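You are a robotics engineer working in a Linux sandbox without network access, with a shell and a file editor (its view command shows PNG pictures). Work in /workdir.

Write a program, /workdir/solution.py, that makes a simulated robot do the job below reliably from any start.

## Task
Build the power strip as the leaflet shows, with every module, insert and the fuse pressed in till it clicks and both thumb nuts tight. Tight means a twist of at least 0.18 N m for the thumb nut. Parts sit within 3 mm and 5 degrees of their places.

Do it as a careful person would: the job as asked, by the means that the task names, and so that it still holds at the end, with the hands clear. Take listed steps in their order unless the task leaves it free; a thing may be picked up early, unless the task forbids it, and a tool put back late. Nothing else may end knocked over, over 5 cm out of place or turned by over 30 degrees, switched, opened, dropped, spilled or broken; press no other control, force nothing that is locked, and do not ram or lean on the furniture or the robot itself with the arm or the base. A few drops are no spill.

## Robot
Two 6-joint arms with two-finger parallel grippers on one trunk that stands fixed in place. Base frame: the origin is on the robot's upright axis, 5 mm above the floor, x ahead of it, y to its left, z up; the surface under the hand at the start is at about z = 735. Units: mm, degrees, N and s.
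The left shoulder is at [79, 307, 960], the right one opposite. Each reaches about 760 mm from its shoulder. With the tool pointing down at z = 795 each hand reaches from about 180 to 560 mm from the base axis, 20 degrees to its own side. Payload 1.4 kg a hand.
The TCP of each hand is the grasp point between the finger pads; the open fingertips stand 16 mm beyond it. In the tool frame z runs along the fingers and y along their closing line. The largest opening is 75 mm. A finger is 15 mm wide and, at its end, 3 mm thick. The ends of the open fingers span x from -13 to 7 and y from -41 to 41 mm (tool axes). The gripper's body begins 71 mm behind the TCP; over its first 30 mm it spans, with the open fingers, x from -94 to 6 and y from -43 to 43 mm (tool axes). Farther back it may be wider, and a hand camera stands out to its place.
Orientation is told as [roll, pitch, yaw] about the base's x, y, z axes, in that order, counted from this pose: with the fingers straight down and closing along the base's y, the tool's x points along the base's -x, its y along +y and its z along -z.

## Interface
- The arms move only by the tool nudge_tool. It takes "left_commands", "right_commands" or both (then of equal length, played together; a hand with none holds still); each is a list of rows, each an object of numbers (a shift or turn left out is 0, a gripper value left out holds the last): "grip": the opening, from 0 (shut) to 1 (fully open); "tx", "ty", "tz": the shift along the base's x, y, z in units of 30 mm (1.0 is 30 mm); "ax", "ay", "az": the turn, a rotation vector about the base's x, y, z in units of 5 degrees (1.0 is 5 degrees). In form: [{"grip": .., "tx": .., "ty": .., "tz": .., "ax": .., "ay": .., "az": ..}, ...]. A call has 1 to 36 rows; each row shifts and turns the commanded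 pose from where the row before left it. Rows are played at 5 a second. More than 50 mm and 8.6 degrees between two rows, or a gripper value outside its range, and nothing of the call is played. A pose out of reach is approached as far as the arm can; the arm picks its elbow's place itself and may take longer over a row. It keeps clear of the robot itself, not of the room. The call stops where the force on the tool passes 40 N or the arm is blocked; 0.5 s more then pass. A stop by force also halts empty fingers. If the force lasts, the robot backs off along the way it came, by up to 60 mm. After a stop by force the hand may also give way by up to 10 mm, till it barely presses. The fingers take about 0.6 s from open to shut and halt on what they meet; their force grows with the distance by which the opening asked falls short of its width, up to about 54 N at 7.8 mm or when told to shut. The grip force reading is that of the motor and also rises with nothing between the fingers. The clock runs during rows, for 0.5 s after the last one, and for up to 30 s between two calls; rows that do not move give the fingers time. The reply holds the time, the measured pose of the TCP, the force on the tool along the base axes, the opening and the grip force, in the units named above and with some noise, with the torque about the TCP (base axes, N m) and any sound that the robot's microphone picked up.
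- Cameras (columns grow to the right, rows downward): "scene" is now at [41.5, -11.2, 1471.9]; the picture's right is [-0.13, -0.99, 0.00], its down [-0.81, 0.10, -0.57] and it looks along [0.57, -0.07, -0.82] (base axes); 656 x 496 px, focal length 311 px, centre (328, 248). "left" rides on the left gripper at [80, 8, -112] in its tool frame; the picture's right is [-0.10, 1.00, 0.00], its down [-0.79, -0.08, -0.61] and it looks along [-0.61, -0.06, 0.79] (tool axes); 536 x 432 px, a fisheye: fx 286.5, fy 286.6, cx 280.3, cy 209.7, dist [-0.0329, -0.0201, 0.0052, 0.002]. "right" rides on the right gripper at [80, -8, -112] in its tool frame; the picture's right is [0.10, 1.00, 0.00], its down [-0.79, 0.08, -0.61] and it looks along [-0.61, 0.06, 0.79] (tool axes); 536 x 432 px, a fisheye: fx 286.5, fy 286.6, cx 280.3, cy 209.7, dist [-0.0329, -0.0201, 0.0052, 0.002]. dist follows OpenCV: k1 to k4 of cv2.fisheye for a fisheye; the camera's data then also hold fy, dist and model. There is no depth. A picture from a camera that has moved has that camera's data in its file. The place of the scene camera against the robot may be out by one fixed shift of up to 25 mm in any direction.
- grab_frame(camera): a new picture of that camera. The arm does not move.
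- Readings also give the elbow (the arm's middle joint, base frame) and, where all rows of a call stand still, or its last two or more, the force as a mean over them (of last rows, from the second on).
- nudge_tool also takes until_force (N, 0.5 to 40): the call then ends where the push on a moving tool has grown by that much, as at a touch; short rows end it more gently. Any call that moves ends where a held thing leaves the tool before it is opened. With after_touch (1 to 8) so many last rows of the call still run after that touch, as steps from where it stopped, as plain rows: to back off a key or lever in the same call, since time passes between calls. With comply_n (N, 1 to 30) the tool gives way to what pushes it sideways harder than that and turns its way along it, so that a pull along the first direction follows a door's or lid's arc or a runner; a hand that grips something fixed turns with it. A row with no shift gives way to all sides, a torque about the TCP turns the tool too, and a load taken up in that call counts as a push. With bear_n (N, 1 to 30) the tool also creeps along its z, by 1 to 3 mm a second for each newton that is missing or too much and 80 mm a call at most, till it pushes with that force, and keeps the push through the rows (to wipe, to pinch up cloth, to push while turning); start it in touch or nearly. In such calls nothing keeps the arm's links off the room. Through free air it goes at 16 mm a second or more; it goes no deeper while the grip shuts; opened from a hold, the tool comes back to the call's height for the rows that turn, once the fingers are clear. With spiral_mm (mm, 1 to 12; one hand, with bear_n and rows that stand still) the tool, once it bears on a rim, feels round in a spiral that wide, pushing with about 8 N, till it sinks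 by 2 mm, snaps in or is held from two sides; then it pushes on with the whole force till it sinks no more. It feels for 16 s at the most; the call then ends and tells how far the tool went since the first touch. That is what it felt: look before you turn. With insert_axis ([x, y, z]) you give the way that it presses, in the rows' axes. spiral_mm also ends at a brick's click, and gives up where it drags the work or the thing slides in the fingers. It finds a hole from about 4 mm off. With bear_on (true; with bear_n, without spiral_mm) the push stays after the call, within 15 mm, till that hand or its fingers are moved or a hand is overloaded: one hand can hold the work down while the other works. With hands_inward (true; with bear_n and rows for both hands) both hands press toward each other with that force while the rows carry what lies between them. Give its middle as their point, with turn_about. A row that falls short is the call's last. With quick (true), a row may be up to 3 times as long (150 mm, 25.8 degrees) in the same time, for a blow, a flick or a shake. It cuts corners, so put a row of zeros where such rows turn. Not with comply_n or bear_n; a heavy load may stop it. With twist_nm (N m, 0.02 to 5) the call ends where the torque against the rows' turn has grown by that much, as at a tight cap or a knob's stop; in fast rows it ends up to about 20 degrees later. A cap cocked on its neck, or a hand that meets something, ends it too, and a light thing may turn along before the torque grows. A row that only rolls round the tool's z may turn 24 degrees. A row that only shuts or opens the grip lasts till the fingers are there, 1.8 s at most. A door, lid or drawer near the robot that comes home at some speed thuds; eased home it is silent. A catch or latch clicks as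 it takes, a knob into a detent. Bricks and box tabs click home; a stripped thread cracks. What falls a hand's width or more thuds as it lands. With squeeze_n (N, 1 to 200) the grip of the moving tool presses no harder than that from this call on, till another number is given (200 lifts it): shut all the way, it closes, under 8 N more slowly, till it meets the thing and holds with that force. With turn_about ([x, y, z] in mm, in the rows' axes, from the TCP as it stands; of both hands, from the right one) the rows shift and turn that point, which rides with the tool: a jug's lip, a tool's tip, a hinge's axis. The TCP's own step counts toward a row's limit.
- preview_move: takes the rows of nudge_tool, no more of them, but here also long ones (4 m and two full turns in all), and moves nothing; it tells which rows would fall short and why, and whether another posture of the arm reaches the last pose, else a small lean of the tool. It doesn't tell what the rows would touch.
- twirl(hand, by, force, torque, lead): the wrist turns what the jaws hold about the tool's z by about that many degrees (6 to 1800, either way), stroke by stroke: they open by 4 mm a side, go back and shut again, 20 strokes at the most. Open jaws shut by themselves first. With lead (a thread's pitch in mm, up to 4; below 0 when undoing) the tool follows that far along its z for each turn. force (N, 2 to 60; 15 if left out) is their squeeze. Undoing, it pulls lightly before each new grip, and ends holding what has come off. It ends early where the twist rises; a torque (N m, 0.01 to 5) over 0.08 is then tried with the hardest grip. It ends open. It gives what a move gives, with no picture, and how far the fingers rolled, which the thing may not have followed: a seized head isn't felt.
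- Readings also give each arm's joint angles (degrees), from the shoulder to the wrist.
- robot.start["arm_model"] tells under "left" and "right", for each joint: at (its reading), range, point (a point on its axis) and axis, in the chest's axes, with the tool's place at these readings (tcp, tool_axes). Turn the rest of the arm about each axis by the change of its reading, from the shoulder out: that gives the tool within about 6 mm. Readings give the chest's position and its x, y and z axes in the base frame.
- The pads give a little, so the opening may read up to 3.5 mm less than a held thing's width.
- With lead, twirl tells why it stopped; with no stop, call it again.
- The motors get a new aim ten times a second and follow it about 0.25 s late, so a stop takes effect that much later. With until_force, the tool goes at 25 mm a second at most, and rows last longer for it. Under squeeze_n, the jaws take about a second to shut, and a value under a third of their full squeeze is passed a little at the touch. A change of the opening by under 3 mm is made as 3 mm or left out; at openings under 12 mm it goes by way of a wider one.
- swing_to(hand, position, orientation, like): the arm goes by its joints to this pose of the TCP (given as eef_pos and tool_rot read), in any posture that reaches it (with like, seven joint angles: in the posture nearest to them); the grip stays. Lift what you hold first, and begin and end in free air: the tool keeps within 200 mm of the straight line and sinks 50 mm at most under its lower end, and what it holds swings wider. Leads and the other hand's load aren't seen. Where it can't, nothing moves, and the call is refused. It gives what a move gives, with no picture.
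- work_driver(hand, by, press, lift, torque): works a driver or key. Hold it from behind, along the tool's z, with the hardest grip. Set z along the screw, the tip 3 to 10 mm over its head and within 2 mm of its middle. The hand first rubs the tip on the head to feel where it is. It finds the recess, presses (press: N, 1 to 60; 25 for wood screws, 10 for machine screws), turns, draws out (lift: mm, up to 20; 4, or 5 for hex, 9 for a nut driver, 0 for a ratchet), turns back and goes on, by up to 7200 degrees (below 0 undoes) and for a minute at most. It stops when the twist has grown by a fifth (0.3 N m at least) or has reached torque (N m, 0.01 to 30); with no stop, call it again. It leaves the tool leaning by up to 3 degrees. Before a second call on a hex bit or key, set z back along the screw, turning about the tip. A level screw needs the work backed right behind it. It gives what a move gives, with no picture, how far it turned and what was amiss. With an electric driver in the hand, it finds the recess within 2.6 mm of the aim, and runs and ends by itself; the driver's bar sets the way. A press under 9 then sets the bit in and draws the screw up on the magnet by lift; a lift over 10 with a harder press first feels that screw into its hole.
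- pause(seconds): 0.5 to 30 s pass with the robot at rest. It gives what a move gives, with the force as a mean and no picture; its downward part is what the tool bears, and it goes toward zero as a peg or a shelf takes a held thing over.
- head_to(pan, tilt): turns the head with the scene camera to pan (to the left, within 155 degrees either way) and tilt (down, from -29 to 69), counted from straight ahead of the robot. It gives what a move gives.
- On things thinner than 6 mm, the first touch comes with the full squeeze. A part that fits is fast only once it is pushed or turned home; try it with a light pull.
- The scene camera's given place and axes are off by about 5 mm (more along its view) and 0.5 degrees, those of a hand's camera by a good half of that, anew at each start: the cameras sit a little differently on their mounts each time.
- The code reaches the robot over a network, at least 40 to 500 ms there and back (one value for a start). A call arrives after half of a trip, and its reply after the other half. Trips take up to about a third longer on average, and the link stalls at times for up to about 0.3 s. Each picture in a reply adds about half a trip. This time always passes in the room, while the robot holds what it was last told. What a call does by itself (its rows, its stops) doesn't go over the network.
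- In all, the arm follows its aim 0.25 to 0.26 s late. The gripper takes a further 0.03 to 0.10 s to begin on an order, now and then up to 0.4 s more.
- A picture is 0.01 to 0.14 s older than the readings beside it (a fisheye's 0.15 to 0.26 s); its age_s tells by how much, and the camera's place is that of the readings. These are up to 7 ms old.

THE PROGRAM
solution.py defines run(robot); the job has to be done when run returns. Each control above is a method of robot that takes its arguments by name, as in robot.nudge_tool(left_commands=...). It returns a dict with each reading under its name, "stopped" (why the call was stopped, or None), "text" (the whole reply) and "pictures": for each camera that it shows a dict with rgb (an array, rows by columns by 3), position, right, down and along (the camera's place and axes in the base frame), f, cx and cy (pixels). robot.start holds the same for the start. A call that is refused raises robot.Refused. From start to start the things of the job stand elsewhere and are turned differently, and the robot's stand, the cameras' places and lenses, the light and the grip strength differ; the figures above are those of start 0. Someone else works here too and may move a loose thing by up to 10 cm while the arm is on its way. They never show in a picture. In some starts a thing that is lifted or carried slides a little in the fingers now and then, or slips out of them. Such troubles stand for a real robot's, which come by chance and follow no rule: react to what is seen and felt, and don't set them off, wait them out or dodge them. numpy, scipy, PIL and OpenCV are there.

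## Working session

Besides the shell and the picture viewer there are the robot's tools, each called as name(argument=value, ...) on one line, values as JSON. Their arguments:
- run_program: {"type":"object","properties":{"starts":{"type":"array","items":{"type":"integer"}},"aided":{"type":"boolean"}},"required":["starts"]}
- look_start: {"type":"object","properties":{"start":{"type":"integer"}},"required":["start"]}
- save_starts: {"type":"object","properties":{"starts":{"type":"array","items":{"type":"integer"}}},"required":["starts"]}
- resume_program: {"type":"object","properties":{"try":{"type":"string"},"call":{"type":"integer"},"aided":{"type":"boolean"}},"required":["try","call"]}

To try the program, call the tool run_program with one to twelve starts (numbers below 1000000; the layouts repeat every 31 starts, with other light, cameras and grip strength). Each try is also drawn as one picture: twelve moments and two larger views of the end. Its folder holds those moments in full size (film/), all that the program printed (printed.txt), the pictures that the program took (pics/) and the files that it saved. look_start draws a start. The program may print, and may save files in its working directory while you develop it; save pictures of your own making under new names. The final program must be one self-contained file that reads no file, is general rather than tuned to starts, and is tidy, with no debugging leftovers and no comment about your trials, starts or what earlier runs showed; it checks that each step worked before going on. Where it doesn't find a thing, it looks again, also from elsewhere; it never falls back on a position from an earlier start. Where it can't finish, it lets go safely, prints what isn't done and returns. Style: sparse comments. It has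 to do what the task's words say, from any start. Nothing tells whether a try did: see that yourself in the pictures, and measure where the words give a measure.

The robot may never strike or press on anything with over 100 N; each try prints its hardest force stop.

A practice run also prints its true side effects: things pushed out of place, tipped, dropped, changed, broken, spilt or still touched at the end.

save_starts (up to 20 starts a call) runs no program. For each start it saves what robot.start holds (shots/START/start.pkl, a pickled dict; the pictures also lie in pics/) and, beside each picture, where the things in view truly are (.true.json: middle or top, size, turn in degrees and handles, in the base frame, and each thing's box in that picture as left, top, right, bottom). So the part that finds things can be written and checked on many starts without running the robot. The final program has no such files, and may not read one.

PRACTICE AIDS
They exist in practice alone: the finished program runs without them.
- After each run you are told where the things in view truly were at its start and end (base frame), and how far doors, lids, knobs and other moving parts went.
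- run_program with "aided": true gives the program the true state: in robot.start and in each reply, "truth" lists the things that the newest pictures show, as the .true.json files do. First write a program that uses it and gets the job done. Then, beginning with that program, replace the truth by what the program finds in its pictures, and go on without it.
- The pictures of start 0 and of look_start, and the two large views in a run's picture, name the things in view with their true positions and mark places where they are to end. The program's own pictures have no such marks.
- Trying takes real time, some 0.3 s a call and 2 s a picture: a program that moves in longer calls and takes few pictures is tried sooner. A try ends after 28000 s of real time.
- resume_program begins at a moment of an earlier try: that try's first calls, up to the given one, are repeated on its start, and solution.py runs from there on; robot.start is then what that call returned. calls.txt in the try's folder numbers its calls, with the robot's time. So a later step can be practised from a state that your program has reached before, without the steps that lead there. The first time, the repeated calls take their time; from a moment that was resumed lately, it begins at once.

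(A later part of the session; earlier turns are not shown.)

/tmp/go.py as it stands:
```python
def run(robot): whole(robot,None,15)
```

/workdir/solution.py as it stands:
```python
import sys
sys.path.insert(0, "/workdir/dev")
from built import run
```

View /tmp/a.png

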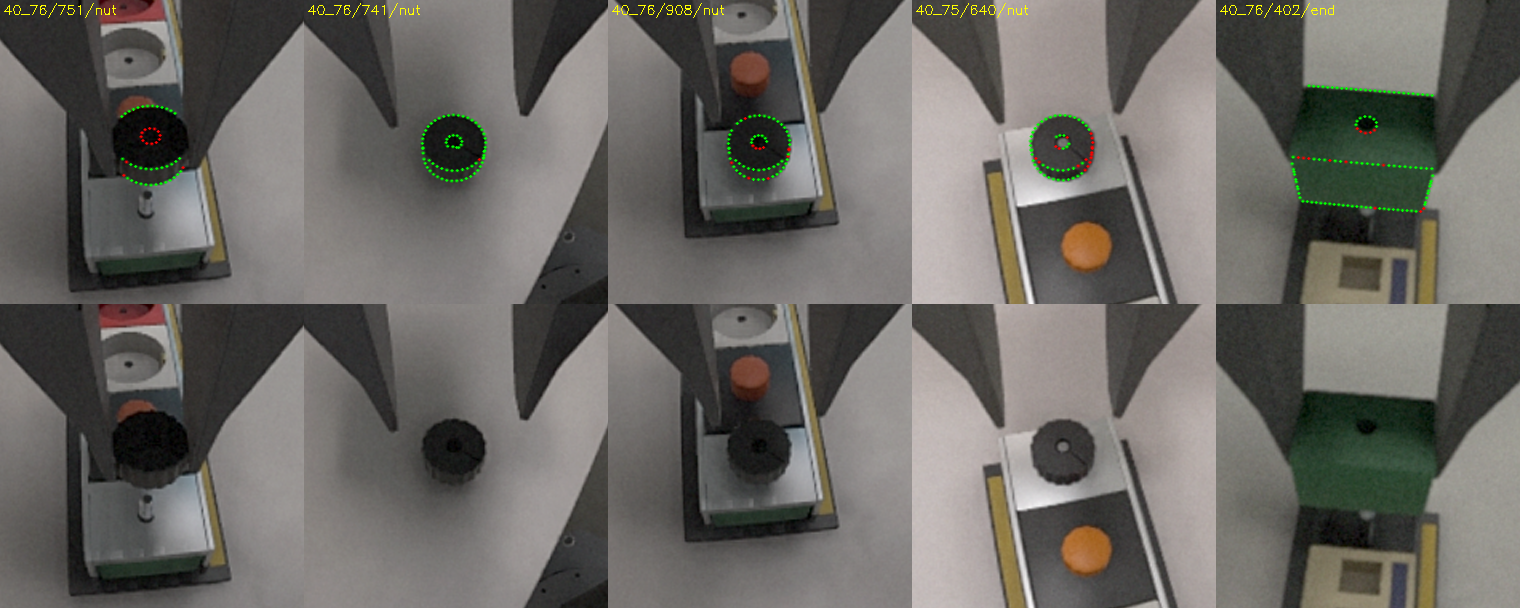

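```bash
cd /workdir && wc src/*.py && cat dev/go.sh dev/build.sh
```

```text
    86    338   2337 src/a_geom.py
   144    960   7135 src/b_shapes.py
   106    793   5374 src/c_parts.py
   233   1559  12091 src/d_vision.py
   142    918   6846 src/e_arm.py
   229   1485  11612 src/f_belief.py
   156   1255   9485 src/g_find.py
   197   1687  11973 src/h_plan.py
   143    974   7785 src/i_rig.py
   170   1030   9236 src/j_scout.py
   409   2352  20358 src/k_job.py
  2015  13351 104232 total
#!/bin/bash
# go.sh STATE|- UPTO : builds the traced job (STATE like 034_start2/c120)
cd /workdir; st=None; [ "$1" != - ] && st="'$1'"
echo "def run(robot): whole(robot,$st,$2)" > /tmp/go.py; dev/build.sh dev/harness.py /tmp/go.py
#!/bin/bash
# build.sh            : src/*.py -> solution.py
# build.sh dev files  : src/*.py + files -> dev/built.py, solution.py imports it (so that states can be pickled)
cd /workdir
if [ $# -eq 0 ]; then cat src/*.py > solution.py; python3 -c "import solution" && wc -l solution.py; rm -rf __pycache__
else cat src/*.py $@ > dev/built.py; printf 'import sys\nsys.path.insert(0, "/workdir/dev")\nfrom built import run\n' > solution.py; (cd dev; python3 -c "import built"); fi
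```

```bash
cd /workdir && cat src/k_job.py
```

```text
# ---------------------------------------------------------------- handling

ROUGH, FINE = np.array([1.2, 1.2, 1.3, 2, 2, 2]), np.array([0.5, 0.5, 1.5, 1, 1, 0.8])


class Handling(Scout):
    """Takes parts up, puts them down and regrasps them."""

    def planner(self, part):
        return Planner(self.belief, self.arms, self.relief(part))

    def look(self, arm, *parts):
        """Takes a picture and learns from the channel and these parts; gives the fit of each."""
        view = self.picture(arm)
        return [self.belief.anchor(view, self.channel)] + [self.belief.verify(view, part) for part in parts]

    def rise(self, arm, height=HOVER, **options):
        self.glide(arm, raised(self.tool(arm), height), rest=4, **options)

    def take(self, part, move):
        arm, belief = move.arm, self.belief
        planned = belief.pose(part) @ move.grasp
        self.banned.append((arm, planned))
        self.travel(arm, raised(planned, HOVER), gap=move.width + SPARE, rest=4)
        self.confirm(self.picture(arm), part)
        tool = belief.pose(part) @ move.grasp
        if np.abs(offset(planned, tool)).max() > 12:
            raise Trouble(f"the {part.kind} lies otherwise than planned")
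        self.glide(arm, raised(tool, 20))
        self.settle(arm, tool, ROUGH, shift(0, 0, 12), 3)
        arm.play(gap=0, rest=4)
        if abs(arm.gap + 0.65 - move.width) > 2 + move.skew / 2:
            raise Trouble(f"the fingers missed the {part.kind}")
        tool, ideal = self.tool(arm), inv(move.grasp)
        error = offset(np.eye(4), inv(tool) @ belief.pose(part) @ move.grasp) * [1, 0, 1, 0, 1, 0]
        belief.put(part, arm, tool @ moved(np.eye(4), error) @ ideal, np.array([0.7, 0.3, 0.7, 0.6, 1.2, 0.6]) * (1 + move.skew / 3))
        self.rise(arm, HOVER + 15)

    def carry(self, part, pose, tolerances, back=UP):
        arm, tool = part.carrier, pose @ inv(part.local)
        self.glide(arm, shift(20 * back) @ tool)
        self.settle(arm, tool, tolerances, part.local, 2, back)

    def let_go(self, part, spare):
        arm = part.carrier
        arm.relax()
        self.belief.put(part, None, self.belief.pose(part), [1, 1, 1.5, 1.5, 1.5, 2])
        arm.play(gap=arm.gap + spare, rest=3)
        self.rise(arm)

    def put_down(self, part, pose):
        arm = part.carrier
        self.travel(arm, raised(pose, HOVER) @ inv(part.local), rest=4)
        self.look(arm, part)
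        self.carry(part, raised(pose, 5), ROUGH * [3, 3, 2, 1, 1, 1])
        self.glide(arm, raised(pose, -2) @ inv(part.local), 2)
        self.let_go(part, SPARE)
        self.belief.put(part, None, shift(*self.belief.pose(part)[:2, 3] - pose[:2, 3], 0) @ pose, LYING)
        self.confirm(self.picture(arm), part)

    def fetch(self, kind, goals, force):
        """Gets a part of this kind into a hand, held so that it can go to a goal; gives the part and that goal."""
        for _ in range(8):
            loose = [part for part in self.known(kind) if not part.carrier] or [self.seek(kind, [])]
            self.inspect(loose[0])
            plans = [(self.planner(part).first_move(part, goals, force, self.banned), part) for part in loose]
            move, part = min(plans, key=lambda plan: plan[0].cost)
            doubtful = self.clutter(self.belief.pose(part)[:3, 3], extent(kind).max() / 2 + 28)
            if move.cost < np.inf:
                self.take(part, move)
                if move.final:
                    return part, move.target
                self.put_down(part, move.target)
            elif doubtful.any():    # that may well be the part itself or its shadow
                self.ground[doubtful] = Relief.VOID
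            else:
                self.draw_near(part)
        raise Trouble(f"the {kind} can't be turned the right way")

    def fingertips(self, part, point, force):
        """The best arm and tool pose for setting shut fingertips on a point of a part."""
        leans = [turn(1, tilt) @ DOWN @ turn(2, roll) for tilt in range(0, 76, 8) for roll in (0, 90, 180, 270)]
        tools = (shift(point) @ YAWS[:, None] @ leans).reshape(-1, 4, 4)
        lowest = np.clip(-40 * tools[:, 2, :2], [-6, -2.5], [7, 2.5])
        tools, planner = tools @ shift(-np.c_[lowest, np.full(len(tools), 16)]), self.planner(part)
        costs = np.array([planner.effort(arm, tools, -SPARE, force) for arm in self.arms]) + 4 * (1 + tools[:, 2, 2])
        if costs.min() == np.inf:
            raise Trouble(f"no hand can reach the {part.kind}")
        return self.arms[costs.min(1).argmin()], tools[costs.min(0).argmin()]

    def draw_near(self, part):
        """Slides a part that can't be grasped into easier reach, with shut fingertips on its top."""
        belief = self.belief
        middle = middle_of(part.kind, belief.scale, belief.pose(part))
        arm, tool = self.fingertips(part, middle + (middle[2] - belief.table) * UP, 0)
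        hold = inv(belief.pose(part)) @ tool
        self.travel(arm, raised(tool, HOVER), gap=30, rest=4)
        self.confirm(self.picture(arm), part)
        tool, relief = belief.pose(part) @ hold, self.relief(part)
        inward = unit(([300, 200 * arm.side, 0] - middle) * [1, 1, 0])
        ways = [np.outer(np.arange(0, 71, 10), turn(2, veer)[:3, :3] @ inward) for veer in (0, -25, 25, -50, 50)]
        way = max(ways, key=lambda way: min(relief.room[relief.cell(middle + way[2:])].min(), 40))
        self.glide(arm, raised(tool, 4), gap=0)
        self.settle(arm, raised(tool, 4), 2 * ROUGH, shift(0, 0, 16), 2)
        self.lose(part)
        self.traces[part.kind] += way[-2]
        self.bear(arm, shift(way) @ tool, 16 * UP, -3 * UP)
        arm.relax()
        self.rise(arm)

    def recover(self):
        """Gets the hands empty and clear after a trouble."""
        for arm in set(self.arms) - self.parked:
            part = self.load(arm)
            if part and arm.gap < 4:
                self.fallen.add(part.kind)
                self.lose(part)
            arm.relax()
            arm.play(gap=0 if self.load(arm) or arm.gap < 4 else arm.gap + 6, rest=3, squeeze_n=200)
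            self.rise(arm)
        if self.channel in self.belief.parts:
            self.check_channel()
        for part in filter(None, map(self.load, self.arms)):
            planner, arm = self.planner(part), part.carrier
            rest = resting(part.kind, self.belief.scale, self.belief.pose(part), 0)
            stages, costs = planner.stages(part.kind, [shift(*-rest[:2, 3], 0) @ rest])
            costs = np.minimum(costs, 20) + np.minimum(planner.effort(arm, stages @ inv(part.local), arm.gap), 30)
            self.put_down(part, stages[costs.argmin()])


# ---------------------------------------------------------------- the job

SEATED = np.array([0.5, 0.4, 1.2, 0.4, 0.4, 0.4])   # how far a part may be off in its seat
NUT_TWIST = 0.3     # N m, well over what counts as tight, as the reading is rough


@dataclass(eq=False)
class Seat:
    """A part's place on the channel. The other heights count from there."""
    kind: str
    x: float
    z: float
    rim: float          # where the part first meets a rim
    inside: float       # where it has surely entered
    drops: tuple        # where the fingers may leave it
    push: float         # the force with which it is put in
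    slant: float = 0.0  # it comes in at this slant along the channel, to keep off its neighbour
    part: Part = None
    done: bool = False
    twists: tuple = ()  # what the twist read while a nut ran freely
    turns: float = 0.0
    snug: bool = False


def leaflet_steps():
    return ([Seat(kind, (bay - 2.5) * BAY, FLOOR, WALL_TOP - FLOOR, 6, (0,), 10, 0.27 * (bay > 0)) for bay, kind in enumerate(MODULES)]
            + [Seat("end block", side * STUD_X, FLOOR, STUD_TOP - FLOOR, 3, (0, 24), 3) for side in (-1, 1)]
            + [Seat("fuse", -2.5 * BAY, FLOOR + 16, 20, 15, (9,), 5)]
            + [Seat(kind, 2.5 * BAY + side * POCKET_X, FLOOR + 20, 16, 11, (6,), 5)
               for kind, side in (("blue insert", -1), ("yellow insert", 1))]
            + [Seat("cover", 0, 20.5, 22.6, 8, (0,), 5)]
            + [Seat("nut", side * STUD_X, 41.2, 14, 10, (6,), 4) for side in (-1, 1)])


class Assembly(Handling):
    """Carries out the leaflet's steps."""

    def __init__(self, robot):
        super().__init__(robot)
        self.seats = leaflet_steps()

    def build(self):
        self.survey()
        for seat in self.seats:
            self.persist(self.install, seat)
        self.persist(self.tighten, self.seats[-2])   # drawing down the second nut can ease the first

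    def withdraw(self):
        """Ends with both hands empty and out of the way."""
        for attempt in range(3):
            with contextlib.suppress(Trouble):
                if attempt or not all(seat.done for seat in self.seats):
                    self.recover()
                for arm in self.arms:
                    self.park(arm)
                return

    def persist(self, step, seat, attempts=8):
        self.banned, seat.done = [], False
        for left in reversed(range(attempts)):
            try:
                if left < attempts - 1:
                    self.recover()
                step(seat)
                seat.done = True
                return
            except Trouble as trouble:
                print(f"{seat.kind}: {trouble}")
                if not left:
                    raise

    def install(self, seat):
        if seat.part is None:
            self.insert(seat)
        if seat.kind == "nut":
            self.tighten(seat)
        elif self.hosts(seat):
            self.poke(seat)

    def hosts(self, seat):
        """The seats of the module that a fuse or an insert goes into: one or none."""
        return [other for other in self.seats[:6] if other.z < seat.z and abs(other.x - seat.x) < BAY / 3]

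    def home(self, seat, like=None):
        """The pose of a part that is home in its seat, turned the way that is most like another pose."""
        base, place = self.channel, np.array([seat.x, 0, seat.z])
        for host in self.hosts(seat):
            base, place = host.part, place - [host.x, 0, host.z]
        poses = self.belief.pose(base) @ shift(place * self.belief.scale) @ twins(seat.kind)
        return poses[0 if like is None else (poses[:, :3, 0] @ like[:3, 0]).argmax()]

    def height(self, part, goal):
        return self.belief.pose(part)[2, 3] - goal[2, 3]

    def sideways(self, seat):
        return self.belief.pose(self.channel)[:3, 0] * seat.slant

    def over(self, seat, goal, height):
        """The pose of a part that is so high on its way in."""
        return shift(self.sideways(seat) * max(height - seat.rim, 0)) @ raised(goal, height)

    def lower(self, seat, part, goal, depth):
        """Goes down, from the rim on in short steps, till the held part is stopped or is less than so high."""
        heights = np.arange(seat.rim * self.belief.scale + 17, depth - 11, -4)
        aims = self.run_up(part.carrier, [self.over(seat, goal, height) @ inv(part.local) for height in heights])
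        for leg, height in zip(np.split(aims, range(10, len(aims), 2)), heights[6::2]):
            part.carrier.play(leg)
            if not depth < self.height(part, goal) < height + 4:
                break

    def press(self, part, goal, force, yaws=(0,)):
        tools = raised(goal, self.height(part, goal)) @ turn(2, yaws) @ inv(part.local)
        self.bear(part.carrier, tools, part.local[:3, 3], -force * UP)

    def press_home(self, part, goal, first):
        """Presses harder and harder till there is a click."""
        with contextlib.suppress(Trouble):
            for force in np.arange(first, MOST_FORCE + 1, 3):
                if self.clicked() or part.carrier.force > MOST_FORCE - 4:
                    break
                self.press(part, goal, force)
        part.carrier.relax()

    def aim_at(self, seat, arm, *parts):
        """Looks at a seat from where the hand is, and at these parts."""
        fits = self.look(arm, *(host.part for host in self.hosts(seat)), *parts)
        if not fits[0].good:
            raise Trouble("the channel isn't where it should be")
        return fits[-1].good

    def insert(self, seat):
        """Fetches a part and leaves it in its seat; a module is pressed home while it is held."""
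        scale, module = self.belief.scale, seat in self.seats[:6]
        goals = [(raised(self.home(seat), drop * scale), 4 * rank) for rank, drop in enumerate(seat.drops)]
        part, target = self.fetch(seat.kind, goals, MOST_FORCE - 8 if module else seat.push)
        arm, rim, drop = part.carrier, seat.rim * scale, target[2, 3] - self.home(seat)[2, 3]
        self.travel(arm, self.over(seat, self.home(seat, target), rim + 50) @ inv(part.local), rest=4)
        self.aim_at(seat, arm, part)
        for each in self.arms:
            each.clicked = False
        for spread in (0.6, -1.2, 2, -1.6):
            self.carry(part, self.over(seat, self.home(seat, target), rim + 22), FINE, UP + self.sideways(seat))
            self.aim_at(seat, arm, part)
            goal = self.home(seat, target)
            if self.enter(seat, part, goal, max(seat.inside * scale, drop + 3), spread):
                break
        else:
            raise Trouble(f"the {seat.kind} doesn't find its way in")
        for _ in range(2 * module):
            self.press_home(part, goal, 13)
        if self.height(part, goal) > drop + 4:
            self.press(part, goal, 3)
        self.let_go(part, 7)
        self.admit(seat, part, arm, seat.inside if seat.drops[0] else 2.5)

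    def enter(self, seat, part, goal, inside, spread):
        """Pecks at spots so widely spread round the goal till the held part sinks to the height that counts as inside."""
        arm, yaws = part.carrier, (0, 3, -3, 0) if seat.kind == "cover" else (0,)
        for peck in range(6):
            spot = goal @ shift(turn(2, 137.5 * peck)[:3, 0] * spread * np.sqrt(peck / 5))
            self.lower(seat, part, spot, inside)
            height, before = self.height(part, goal), np.inf
            self.correct(arm, shift(offset(self.belief.pose(part), self.over(seat, spot, height))[:3]) @ self.tool(arm))
            while inside < height < before - 2.5 and not self.clicked():
                self.press(part, goal, seat.push * (0.7 + abs(spread) / 2), yaws)
                height, before = self.height(part, goal), height
            if height <= inside or self.clicked():
                return True
            arm.relax()
            self.glide(arm, self.over(seat, goal, max(height, seat.rim) + 10) @ inv(part.local))
        return False

    def admit(self, seat, part, arm, proud):
        """Looks whether a part stands in its seat, no more than so high. If so, it goes with the channel from now on."""
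        belief, view = self.belief, self.picture(arm)
        belief.anchor(view, self.channel)
        goal, others = self.home(seat, belief.pose(part)), belief.bodies(part)
        heights = np.arange(0, max(self.height(part, goal), proud) + 7, 2.5)
        fits = [refine(view, belief.body(part).at(raised(goal, height)), stiffness(SEATED), others, (3, 2)) for height in heights]
        height = heights[np.argmax([fit.merit for fit in fits])]
        belief.put(part, self.channel, raised(goal, height), SEATED)
        fit = belief.measure(view, part, 0.5)
        seat.part = part if self.clicked() or fit.good and self.height(part, goal) < proud else None
        if not seat.part:
            belief.put(part, None, belief.pose(part), [2, 2, 3, 3, 3, 3])
            raise Trouble(f"the {seat.kind} doesn't sit in its place")
        if self.clicked() and self.height(part, goal) > 2:
            belief.put(part, self.channel, goal, SEATED)

    def poke(self, seat):
        """Presses a fuse or an insert home with shut fingertips."""
        belief, part = self.belief, seat.part
        top = apply(self.home(seat), extent(seat.kind)[2] * belief.scale * UP)
        arm, tool = self.fingertips(part, top, MOST_FORCE - 8)
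        tips = Part(seat.kind, inv(tool) @ self.home(seat), arm)
        self.travel(arm, raised(tool, HOVER), gap=30, rest=4)
        for _ in range(3):
            self.aim_at(seat, arm)
            self.admit(seat, part, arm, seat.rim)
            arm.play(gap=0, rest=2)
            self.lower(seat, tips, self.home(seat), -5)
            self.press_home(tips, self.home(seat), 7)
            self.rise(arm, 15)
            self.rise(arm, HOVER - 15, gap=30)
            if self.clicked():
                break
        self.admit(seat, part, arm, 1.2)

    def stroke(self, seat):
        """The arm and the tool poses, from a nut's seat, of the best clockwise stroke that a hand can give it."""
        planner, width = self.planner(seat.part), extent("nut")[0] * self.belief.scale
        best = 0, None, ()
        for arm, tilt in itertools.product(self.arms, range(-56, 37, 8)):
            arc = shift(11 * UP) @ turn(2, np.arange(540, 0, -7.5)) @ turn(1, tilt) @ DOWN @ shift(0, 0, BITE - 16)
            worth = 1 / (3 + planner.effort(arm, self.home(seat) @ arc, width - 6))
            runs, count = ndimage.label(worth > 0.55 * worth.max())
            for run in range(1, count + 1):
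                best = max(best, (worth[runs == run].sum(), arm, arc[runs == run]), key=lambda way: way[0])
        if len(best[2]) < 4:
            raise Trouble("no hand can turn the nut")
        return best[1:]

    def tighten(self, seat):
        """Runs a nut down with a grip so light that it slips at the end, then twists it tight with a hard one."""
        belief, (arm, arc) = self.belief, self.stroke(seat)
        opening, turns = extent("nut")[0] * belief.scale + 11, (len(arc) - 1) * 7.5 / 360
        self.travel(arm, raised(self.home(seat) @ arc[0], HOVER), gap=opening, rest=4)
        self.aim_at(seat, arm)
        self.admit(seat, seat.part, arm, seat.rim - 2)
        self.glide(arm, raised(self.home(seat) @ arc[0], 20))
        for count in range(int(12 / turns)):
            tools = self.home(seat) @ arc
            self.settle(arm, tools[0], ROUGH * 1.5, shift(0, 0, 12), 2)
            path = np.array([belief.joints(arm, tool) for tool in tools])
            tight = self.wring(seat, arm, path) if seat.snug or seat.turns > 9 else self.spin(seat, arm, path)
            seat.turns += turns
            arm.relax()
            arm.play(gap=opening, rest=1, squeeze_n=200)
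            if tight:
                self.rise(arm)
                return self.admit(seat, seat.part, arm, 3.5)
            arm.follow(path[norm(path - arm.q, axis=1).argmin()::-1], rest=1)
            if count % 3 == 2:
                belief.put(seat.part, self.channel, raised(self.home(seat), max(0, 6 - seat.turns)), SEATED)
                self.aim_at(seat, arm)
        raise Trouble("the nut doesn't get tight")

    def spin(self, seat, arm, path):
        """Gives a nut a whole stroke with a light grip, and notes if it resists or slips. It isn't tight after that."""
        arm.play(gap=0, rest=1, squeeze_n=22)
        seat.snug = bool(seat.twists)
        with contextlib.suppress(Trouble):
            arm.follow(path + strain(arm.side, path, 12 * UP, -3 * UP) * (seat.turns < 1.2))
            seat.snug = len(seat.twists) > 2 and arm.twist > np.median(seat.twists) + 0.1
            seat.twists += (arm.twist,) * (len(seat.twists) < 7)
        return False

    def wring(self, seat, arm, path):
        """Turns a nut on in small steps with a hard grip; gives whether it has got tight."""
        arm.play(gap=0, rest=3)
        twists, lead = [np.median(seat.twists or 0.08)], drag(arm.side, path[0]) * np.sign(path[1] - path[0])
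        for aim in np.linspace(path[:-1], path[1:], 3, axis=1)[:, 1:].reshape(-1, 6):
            arm.play([aim + lead], rest=1)
            twists.append(arm.twist)
            seat.snug = np.mean(twists[-2:]) > twists[0] + NUT_TWIST
            if seat.snug:
                break
        return seat.snug


def run(robot):
    job = Assembly(robot)
    try:
        job.build()
    except Trouble as trouble:
        print(f"Giving up: {trouble}")
    job.withdraw()
    undone = [seat.kind for seat in job.seats if not seat.done]
    print("Not done: " + ", ".join(undone) if undone else "The power strip is built.")
```

```bash
cd /workdir && cat src/i_rig.py src/j_scout.py
```

```text
# ---------------------------------------------------------------- moving and looking

RUN_UP = np.array([0.3, 0.5, 0.6, 0.7, 0.45, 0.45])    # degrees that each joint has to slide to arrive exactly
SIGHT = unit([-0.3, 0, 1])  # where a hand's camera sees best, in the tool frame


class Rig:
    """Moves the hands and what they hold to true poses, and keeps the belief up to date."""

    def __init__(self, robot):
        self.robot, self.arms = robot, [Arm(robot, name) for name in ("left", "right")]
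        self.belief, self.channel = Belief(robot.start, self.arms), Part("channel")
        self.ground, self.parked = np.full(GRID.shape[:2], Relief.CLUTTER, np.float32), set()
        self.traces = {}        # where a lost part of each kind was last
        self.fallen = set()     # the kinds of which a part has slipped from the fingers
        self.banned = []        # the grasps already tried in this step

    def tool(self, arm):
        return self.belief.tool(arm)[0]

    def clicked(self):
        return any(arm.clicked for arm in self.arms)

    def load(self, arm):
        return next((part for part in self.belief.parts if part.carrier is arm), None)

    def relief(self, *without):
        lumps = []
        for part in self.belief.parts:
            body = self.belief.body(part)
            if part.kind == "leaflet":
                lumps += [apply(body.pose, [(x, y + up, z) for x in (-215, 215) for up, z in ((0, 5), (40, -40))])
                          for y in range(0, 320, 15)]
            elif part not in without and part.carrier not in self.arms:
                lumps += [apply(body.pose, solid.corners * body.scale) for solid in body.solids]
        return Relief(self.belief.table, self.ground, lumps)

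    def bulk(self, arm, gap=OPEN):
        """Points on a hand and its load, in the tool frame."""
        points, load = HAND[:, :3] + np.outer(HAND[:, 3], [0, gap / 2, 0]), self.load(arm)
        if load:
            lattice = [np.linspace(lo, hi, 2 + int((hi - lo) / 25)) for lo, hi in zip(*self.belief.body(load).bounds())]
            points = np.r_[points, apply(load.local, list(itertools.product(*lattice)))]
        return points

    def park(self, arm):
        if arm not in self.parked:
            self.cross(arm, inverse(arm.side, shift(250, 480 * arm.side, 980) @ turn(2, 40 * arm.side) @ DOWN))
            arm.reset_aim()
            self.parked.add(arm)

    def travel(self, arm, tool, **options):
        self.park(self.arms[arm is self.arms[0]])
        self.parked.discard(arm)
        arm.bias = 0
        self.cross(arm, self.belief.joints(arm, tool), **options)

    def cross(self, arm, goal, **options):
        """Takes the joints to a goal in three legs: up, across and down, as high as it takes to clear everything."""
        relief, bulk = self.relief(), self.bulk(arm, max(arm.gap, options.get("gap", 0)))

        def stations(q):
            rises = [inverse(arm.side, raised(frames(arm.side, q)[-1], height)) for height in (0, 30, 60, 100, 150)]
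            lifts = [q + lift * np.array([0, -1, fold, 0, 0, 0]) for lift in (8, 16, 26, 40) for fold in (0, 0.6)]
            return np.clip(rises + lifts, LOWEST, HIGHEST)

        def rows(a, b):
            return np.abs((b - a) / [5, 5, 5, 7, 7, 7]).max()

        def danger(a, b, wanted):
            path = np.linspace(a, b, 2 + int(2 * rows(a, b)))
            tools = frames(arm.side, path + self.belief.error(arm, path)[0])[-1]
            lack = np.clip(wanted - relief.clearance(tools, bulk), 0, wanted + 25) / 10
            return (lack ** 3).mean() * rows(a, b)

        start, goal = arm.q, np.clip(goal, LOWEST, HIGHEST)
        ups, downs = ([(rows(end, q) + danger(end, q, 0), q) for q in stations(end)] for end in (start, goal))
        best = np.inf, None
        for cost, a, b in sorted(((up + down + rows(a, b), a, b) for up, a in ups for down, b in downs), key=lambda way: way[0]):
            if cost < best[0]:
                best = min(best, (cost + danger(a, b, 20), (start, a, b, goal)), key=lambda way: way[0])
        legs = [np.linspace(a, b, 1 + int(rows(a, b) + 0.99))[:-1] for a, b in zip(best[1], best[1][1:])]
        arm.follow(np.concatenate([[start], np.concatenate(legs)[1:], [goal]]), **options)

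    def glide(self, arm, tool, stride=8, **options):
        """Goes straight to a true tool pose."""
        here = self.tool(arm)
        arm.follow(np.array([self.belief.joints(arm, pose) for pose in (here, *line(here, tool, stride))]), **options)

    def run_up(self, arm, tools):
        """Aims that lead along true tool poses, after three that set all the joints sliding, which makes them exact."""
        first, next_ = (self.belief.joints(arm, tool) for tool in tools[:5:4])
        run, lag = np.copysign([RUN_UP, drag(arm.side, first)], next_ - first)
        path = np.array([self.belief.joints(arm, tool, lag) for tool in tools]) + arm.bias
        return np.r_[path[0] + [-run - lag, -run - lag, lag - run], path + lag]

    def correct(self, arm, tool):
        """Learns to aim better from how the tool has missed a pose."""
        miss = self.belief.joints(arm, tool) - self.belief.joints(arm, self.tool(arm))
        arm.bias = arm.bias + miss * (0.35 if np.any(arm.bias) else 0.7)

    def settle(self, arm, tool, tolerances, frame, tries, back=UP):
        """Comes down onto a pose, again till a frame on the tool is within these tolerances."""
        for _ in range(tries):
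            if (np.abs(offset(self.tool(arm) @ frame, tool @ frame)) < tolerances).all():
                break
            arm.play(self.run_up(arm, shift(np.outer(range(16, -1, -4), back)) @ tool))
            self.correct(arm, tool)

    def bear(self, arm, tools, point, force):
        """Aims at one true tool pose after the other while it pushes at a point of the tool."""
        aims = [arm.aim]
        for tool in tools:
            ahead = strain(arm.side, inverse(arm.side, tool), point, force)
            ahead += np.clip(3 * ahead, *np.outer([-1, 1], drag(arm.side, arm.q)))
            aim = self.belief.joints(arm, tool, ahead) + ahead
            aims += list(np.linspace(aims[-1], aim, 3 + int(np.abs((aim - aims[-1]) / [1.5, 1.5, 1.5, 9, 9, 1.5]).max()))[1:])
        arm.play(aims[1:])

    def picture(self, arm=None):
        camera = arm.name if arm else "scene"
        view = View(self.robot.grab_frame(camera=camera)["pictures"][camera], arm)
        if arm:
            self.belief.age(arm)
        return view

    def viewpoint(self, arm, points, distance, tried=(), directions=(-UP,)):
        """A tool pose that views some points along one of these directions, unlike those already tried; and its cost."""
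        tools = np.array([turn(2, yaw) @ turn(1, tilt) @ turn(0, roll) @ DOWN for yaw in range(-180, 180, 15)
                          for tilt in range(-60, 41, 10) for roll in (-20, 0, 20)])
        middle = np.mean(points, axis=0)
        tools = shift(middle) @ tools @ shift(-self.belief.mounts[arm][:3, 3] - distance * SIGHT)
        q, rays = inverse(arm.side, tools), (points - middle) @ tools[:, :3, :3] + distance * SIGHT
        hidden = (np.abs(rays[..., :2] / rays[..., 2:] + [0.28, 0]) > [0.3, 0.75]).any(-1).mean(1)
        cost = 8 * (1 - (tools[:, :3, :3] @ SIGHT @ np.transpose(directions)).max(1)) + 3 * hidden
        cost += (np.abs(q - arm.q).max(1) + np.abs(q[:, 4:]).sum(1)) / 300
        cost += pinch(np.minimum(room_of(q), room_of(self.belief.readings(arm, q))), 1, 6)
        cost += pinch(q[:, 2], 0, 90) + pinch(self.relief().clearance(tools, self.bulk(arm)), 5, 30)
        for other in tried:
            cost += 2 * np.exp(np.einsum("iab,ab->i", tools[:, :3, :3], other[:3, :3]) - 3) ** 3
        return tools[cost.argmin()], cost.min()


# ---------------------------------------------------------------- surveying the table

KIT = {"cover": 1, "fuse module": 1, "white module": 2, "red module": 1, "charger": 1, "data module": 1,
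       "end block": 2, "fuse": 1, "blue insert": 1, "yellow insert": 1, "nut": 2}


class Scout(Rig):
    """Finds the channel, the parts and what else lies about, and finds them again when they have moved."""

    def survey(self):
        belief = self.belief
        search = self.find_channel()
        leaflet = search.leaflet(belief.pose(self.channel)).pose
        belief.put(Part("leaflet"), None, raised(leaflet, belief.table - leaflet[2, 3]), 3 * LYING)
        belief.measure(search.view, belief.parts[-1], 0.5)
        for arm in self.arms:
            self.calibrate(arm)
        searches = [self.overview()]
        belief.measure(searches[0].view, self.channel, 0.6)
        for kind, count in KIT.items():
            with contextlib.suppress(Trouble):
                while len(self.known(kind)) < count:
                    self.seek(kind, searches)
        belief.orient(searches[0].view)
        bare, strange, shown = np.any([search.ground() for search in searches], axis=0)
        unfit = ~bare & (strange | ~shown)
        feet = [apply(body.pose, body.bounds() * np.array([1, 0, 0]))[:, :2] for body in belief.bodies()]
        sides = ConvexHull(np.concatenate(feet)).equations
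        among = (GRID[..., :2] @ sides[:, :2].T + sides[:, 2]).max(-1) < 15    # only between the parts is there table for sure
        self.ground[:] = np.where(among & ~opened(unfit, 7), Relief.BARE, Relief.VOID)
        self.ground[opened(unfit & ~opened(unfit, 110), 12)] = Relief.CLUTTER

    def known(self, kind):
        return [part for part in self.belief.parts if part.kind == kind]

    def clutter(self, place, radius):
        """The cells so near a place that are taken to hold something that isn't part of the kit."""
        return (self.ground == Relief.CLUTTER) & (norm(GRID[..., :2] - place[:2], axis=-1) < radius)

    def overview(self, pan=0):
        for arm in self.arms:
            self.park(arm)
        self.robot.head_to(pan=pan, tilt=55)
        return Search(self.belief, self.picture())

    def find_channel(self):
        belief = self.belief
        for pan in (0, 20, -20):
            search = self.overview(pan)
            for lead in search.leads("channel"):
                fit = search.identify("channel", lead, np.eye(4))
                belief.put(self.channel, None, resting("channel", 1, fit.pose, belief.table), 5 * LYING)
                if fit.colour > 0.3 and belief.measure(search.view, self.channel, 0.65).good:
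                    return search
                belief.forget(self.channel)
        raise Trouble("the channel isn't in sight")

    def check_channel(self):
        """Follows the channel if it has been moved."""
        belief, search = self.belief, self.overview()
        if not belief.measure(search.view, self.channel, 0.6).good:
            body, others = belief.assembly(self.channel)
            poses = [shift(x, y, 0) @ body.pose @ turn(2, yaw) for x in (-80, 0, 80) for y in (-80, 0, 80) for yaw in range(-30, 31, 3)]
            fit = search.best_fit(body, others, poses, 45)
            if fit.share > 0.55:
                belief.put(self.channel, None, resting("channel", 1, fit.pose, belief.table), LYING)

    def calibrate(self, arm):
        """Learns an arm's flaws by looking at the whole channel, then at its nearer half, from several sides."""
        tried, found = [], 0
        for attempt in range(16):
            channel = self.belief.pose(self.channel)
            along = np.linspace(-190 if found < 3 else 0, 190, 7) * np.sign(channel[1, 0]) * arm.side
            with contextlib.suppress(Trouble):
                view = self.peer(apply(channel, np.outer(along, [1, 0, 0])), 330 - 15 * found, tried, [arm], OPEN - 8 * found)
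                self.belief.measure(view, Part("fingers", np.eye(4), arm), 0.7)
                if self.belief.anchor(view, self.channel, 0.72).good:
                    found += 1
                    if found < 3:
                        self.belief.review(view, self.channel)
                elif (attempt - found) % 3 == 1:
                    self.check_channel()
            if found == 7:
                return
        if found < 4:
            raise Trouble(f"the {arm.name} hand doesn't see the channel")

    def peer(self, points, distance, tried, arms=None, gap=OPEN, directions=(-UP,)):
        """Takes a picture of some points with the hand that has the best view."""
        ways = [(*self.viewpoint(arm, points, distance, tried, directions), arm) for arm in arms or self.arms]
        tool, cost, arm = min(ways, key=lambda way: way[1] + 0.5 * (way[2] in self.parked))
        if cost == np.inf:
            raise Trouble(f"no hand can look at {np.round(np.mean(points, axis=0))}")
        tried.append(tool)
        self.travel(arm, tool, gap=gap, rest=4)
        return self.picture(arm)

    def lookouts(self, kind, searches):
        """Where to look for a part: where it last was, at the leads from the head's camera, then all over."""
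        if kind in self.traces:
            yield from [np.r_[self.traces.pop(kind)[:2], 90]] * 2
        for pan in (0, 25, -25):
            scene = searches[0] if searches and not searches[0].view.arm and not pan else self.overview(pan)
            leads = scene.leads(kind, 4 if pan else 6)
            seen = [any(search.view.arm and norm(search.view.eye[:2] - lead[:2]) < 100 for search in searches) for lead in leads]
            yield from leads[np.argsort(seen, kind="stable")][:2 if pan else 4]
        yield from ((x, y, 90) for y in range(-550, 551, 220) for x in (240, 450, 660))

    def seek(self, kind, searches):
        """Looks about till it has found one more part of a kind."""
        count, tried = len(self.known(kind)), []
        for x, y, yaw, *_ in self.lookouts(kind, searches):
            spine = np.outer(np.linspace(-0.5, 0.5, 7), [extent(kind)[0], 0, 0])
            points = apply(shift(x, y, self.belief.table + 15) @ turn(2, yaw), spine)
            with contextlib.suppress(Trouble):
                view = self.peer(points, 310 if kind == "cover" else 250, tried)
                self.belief.anchor(view, self.channel)
                searches.append(self.notice(view, kind))
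            if len(self.known(kind)) > count:
                return self.known(kind)[-1]
            del tried[:-1]
        raise Trouble(f"the {kind} isn't to be found")

    def notice(self, view, wanted):
        """Takes note of the missing parts that a view shows.

        The wanted kind is tried on all its faces, but not amid clutter: any box would pass for a module on its side."""
        belief, search = self.belief, Search(self.belief, view)
        for kind, count in KIT.items():
            for lead in search.leads(kind, 3) if len(self.known(kind)) < count else ():
                if len(self.known(kind)) == count or norm(np.r_[lead[:2], belief.table] - view.eye) > 400:
                    continue
                ways = rests(kind, belief.scale)
                fit = search.identify(kind, lead, ways.pop(int(extent(kind).argmax() == 2)))
                if kind == wanted and fit.share < 0.85 and not (kind in MODULES and self.clutter(lead, 12).sum() > 30):
                    rivals = [search.identify(kind, lead, rest) for rest in ways]
                    fit = max([fit] + [rival for rival in rivals if rival.share > fit.share + 0.08], key=lambda fit: fit.merit)
                if search.convinces(kind, fit, 0.77 if kind == wanted else 0.82):
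                    part = Part(kind, unsure=fit.pose[2, 2] < 0.9 or kind in self.fallen)
                    belief.put(part, None, resting(kind, belief.scale, fit.pose, belief.table), LYING)
                    belief.measure(view, part, 0.6)
        return search

    def lose(self, part):
        self.traces[part.kind] = self.belief.pose(part)[:3, 3]
        self.belief.forget(part)

    def confirm(self, view, part):
        """Makes sure that a loose part lies as it is thought to, or else forgets it."""
        belief = self.belief
        belief.anchor(view, self.channel)
        good, pose = belief.verify(view, part).good, belief.pose(part)
        if pose[2, 3] < resting(part.kind, belief.scale, pose, belief.table + 4)[2, 3]:
            part.unsure &= belief.review(view, part) < 4
            good = good or belief.verify(view, part).good
        if not good:
            self.lose(part)
            raise Trouble(f"the {part.kind} isn't where it should be")

    def inspect(self, part):
        """Looks at a part from its ends till it is clear which way round it lies."""
        tried, pose = [], self.belief.pose(part)
        axis = pose[:3, 2 if abs(pose[2, 2]) < 0.9 else 0]
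        directions = unit([axis - 1.1 * UP, -axis - 1.1 * UP])
        while part.unsure and len(tried) < 3:
            self.confirm(self.peer([middle_of(part.kind, self.belief.scale, pose)], 200, tried, directions=directions), part)
            directions = unit([-np.sign(tried[-1][:3, :3] @ SIGHT @ axis) * axis - 1.1 * UP])
        part.unsure = False
```

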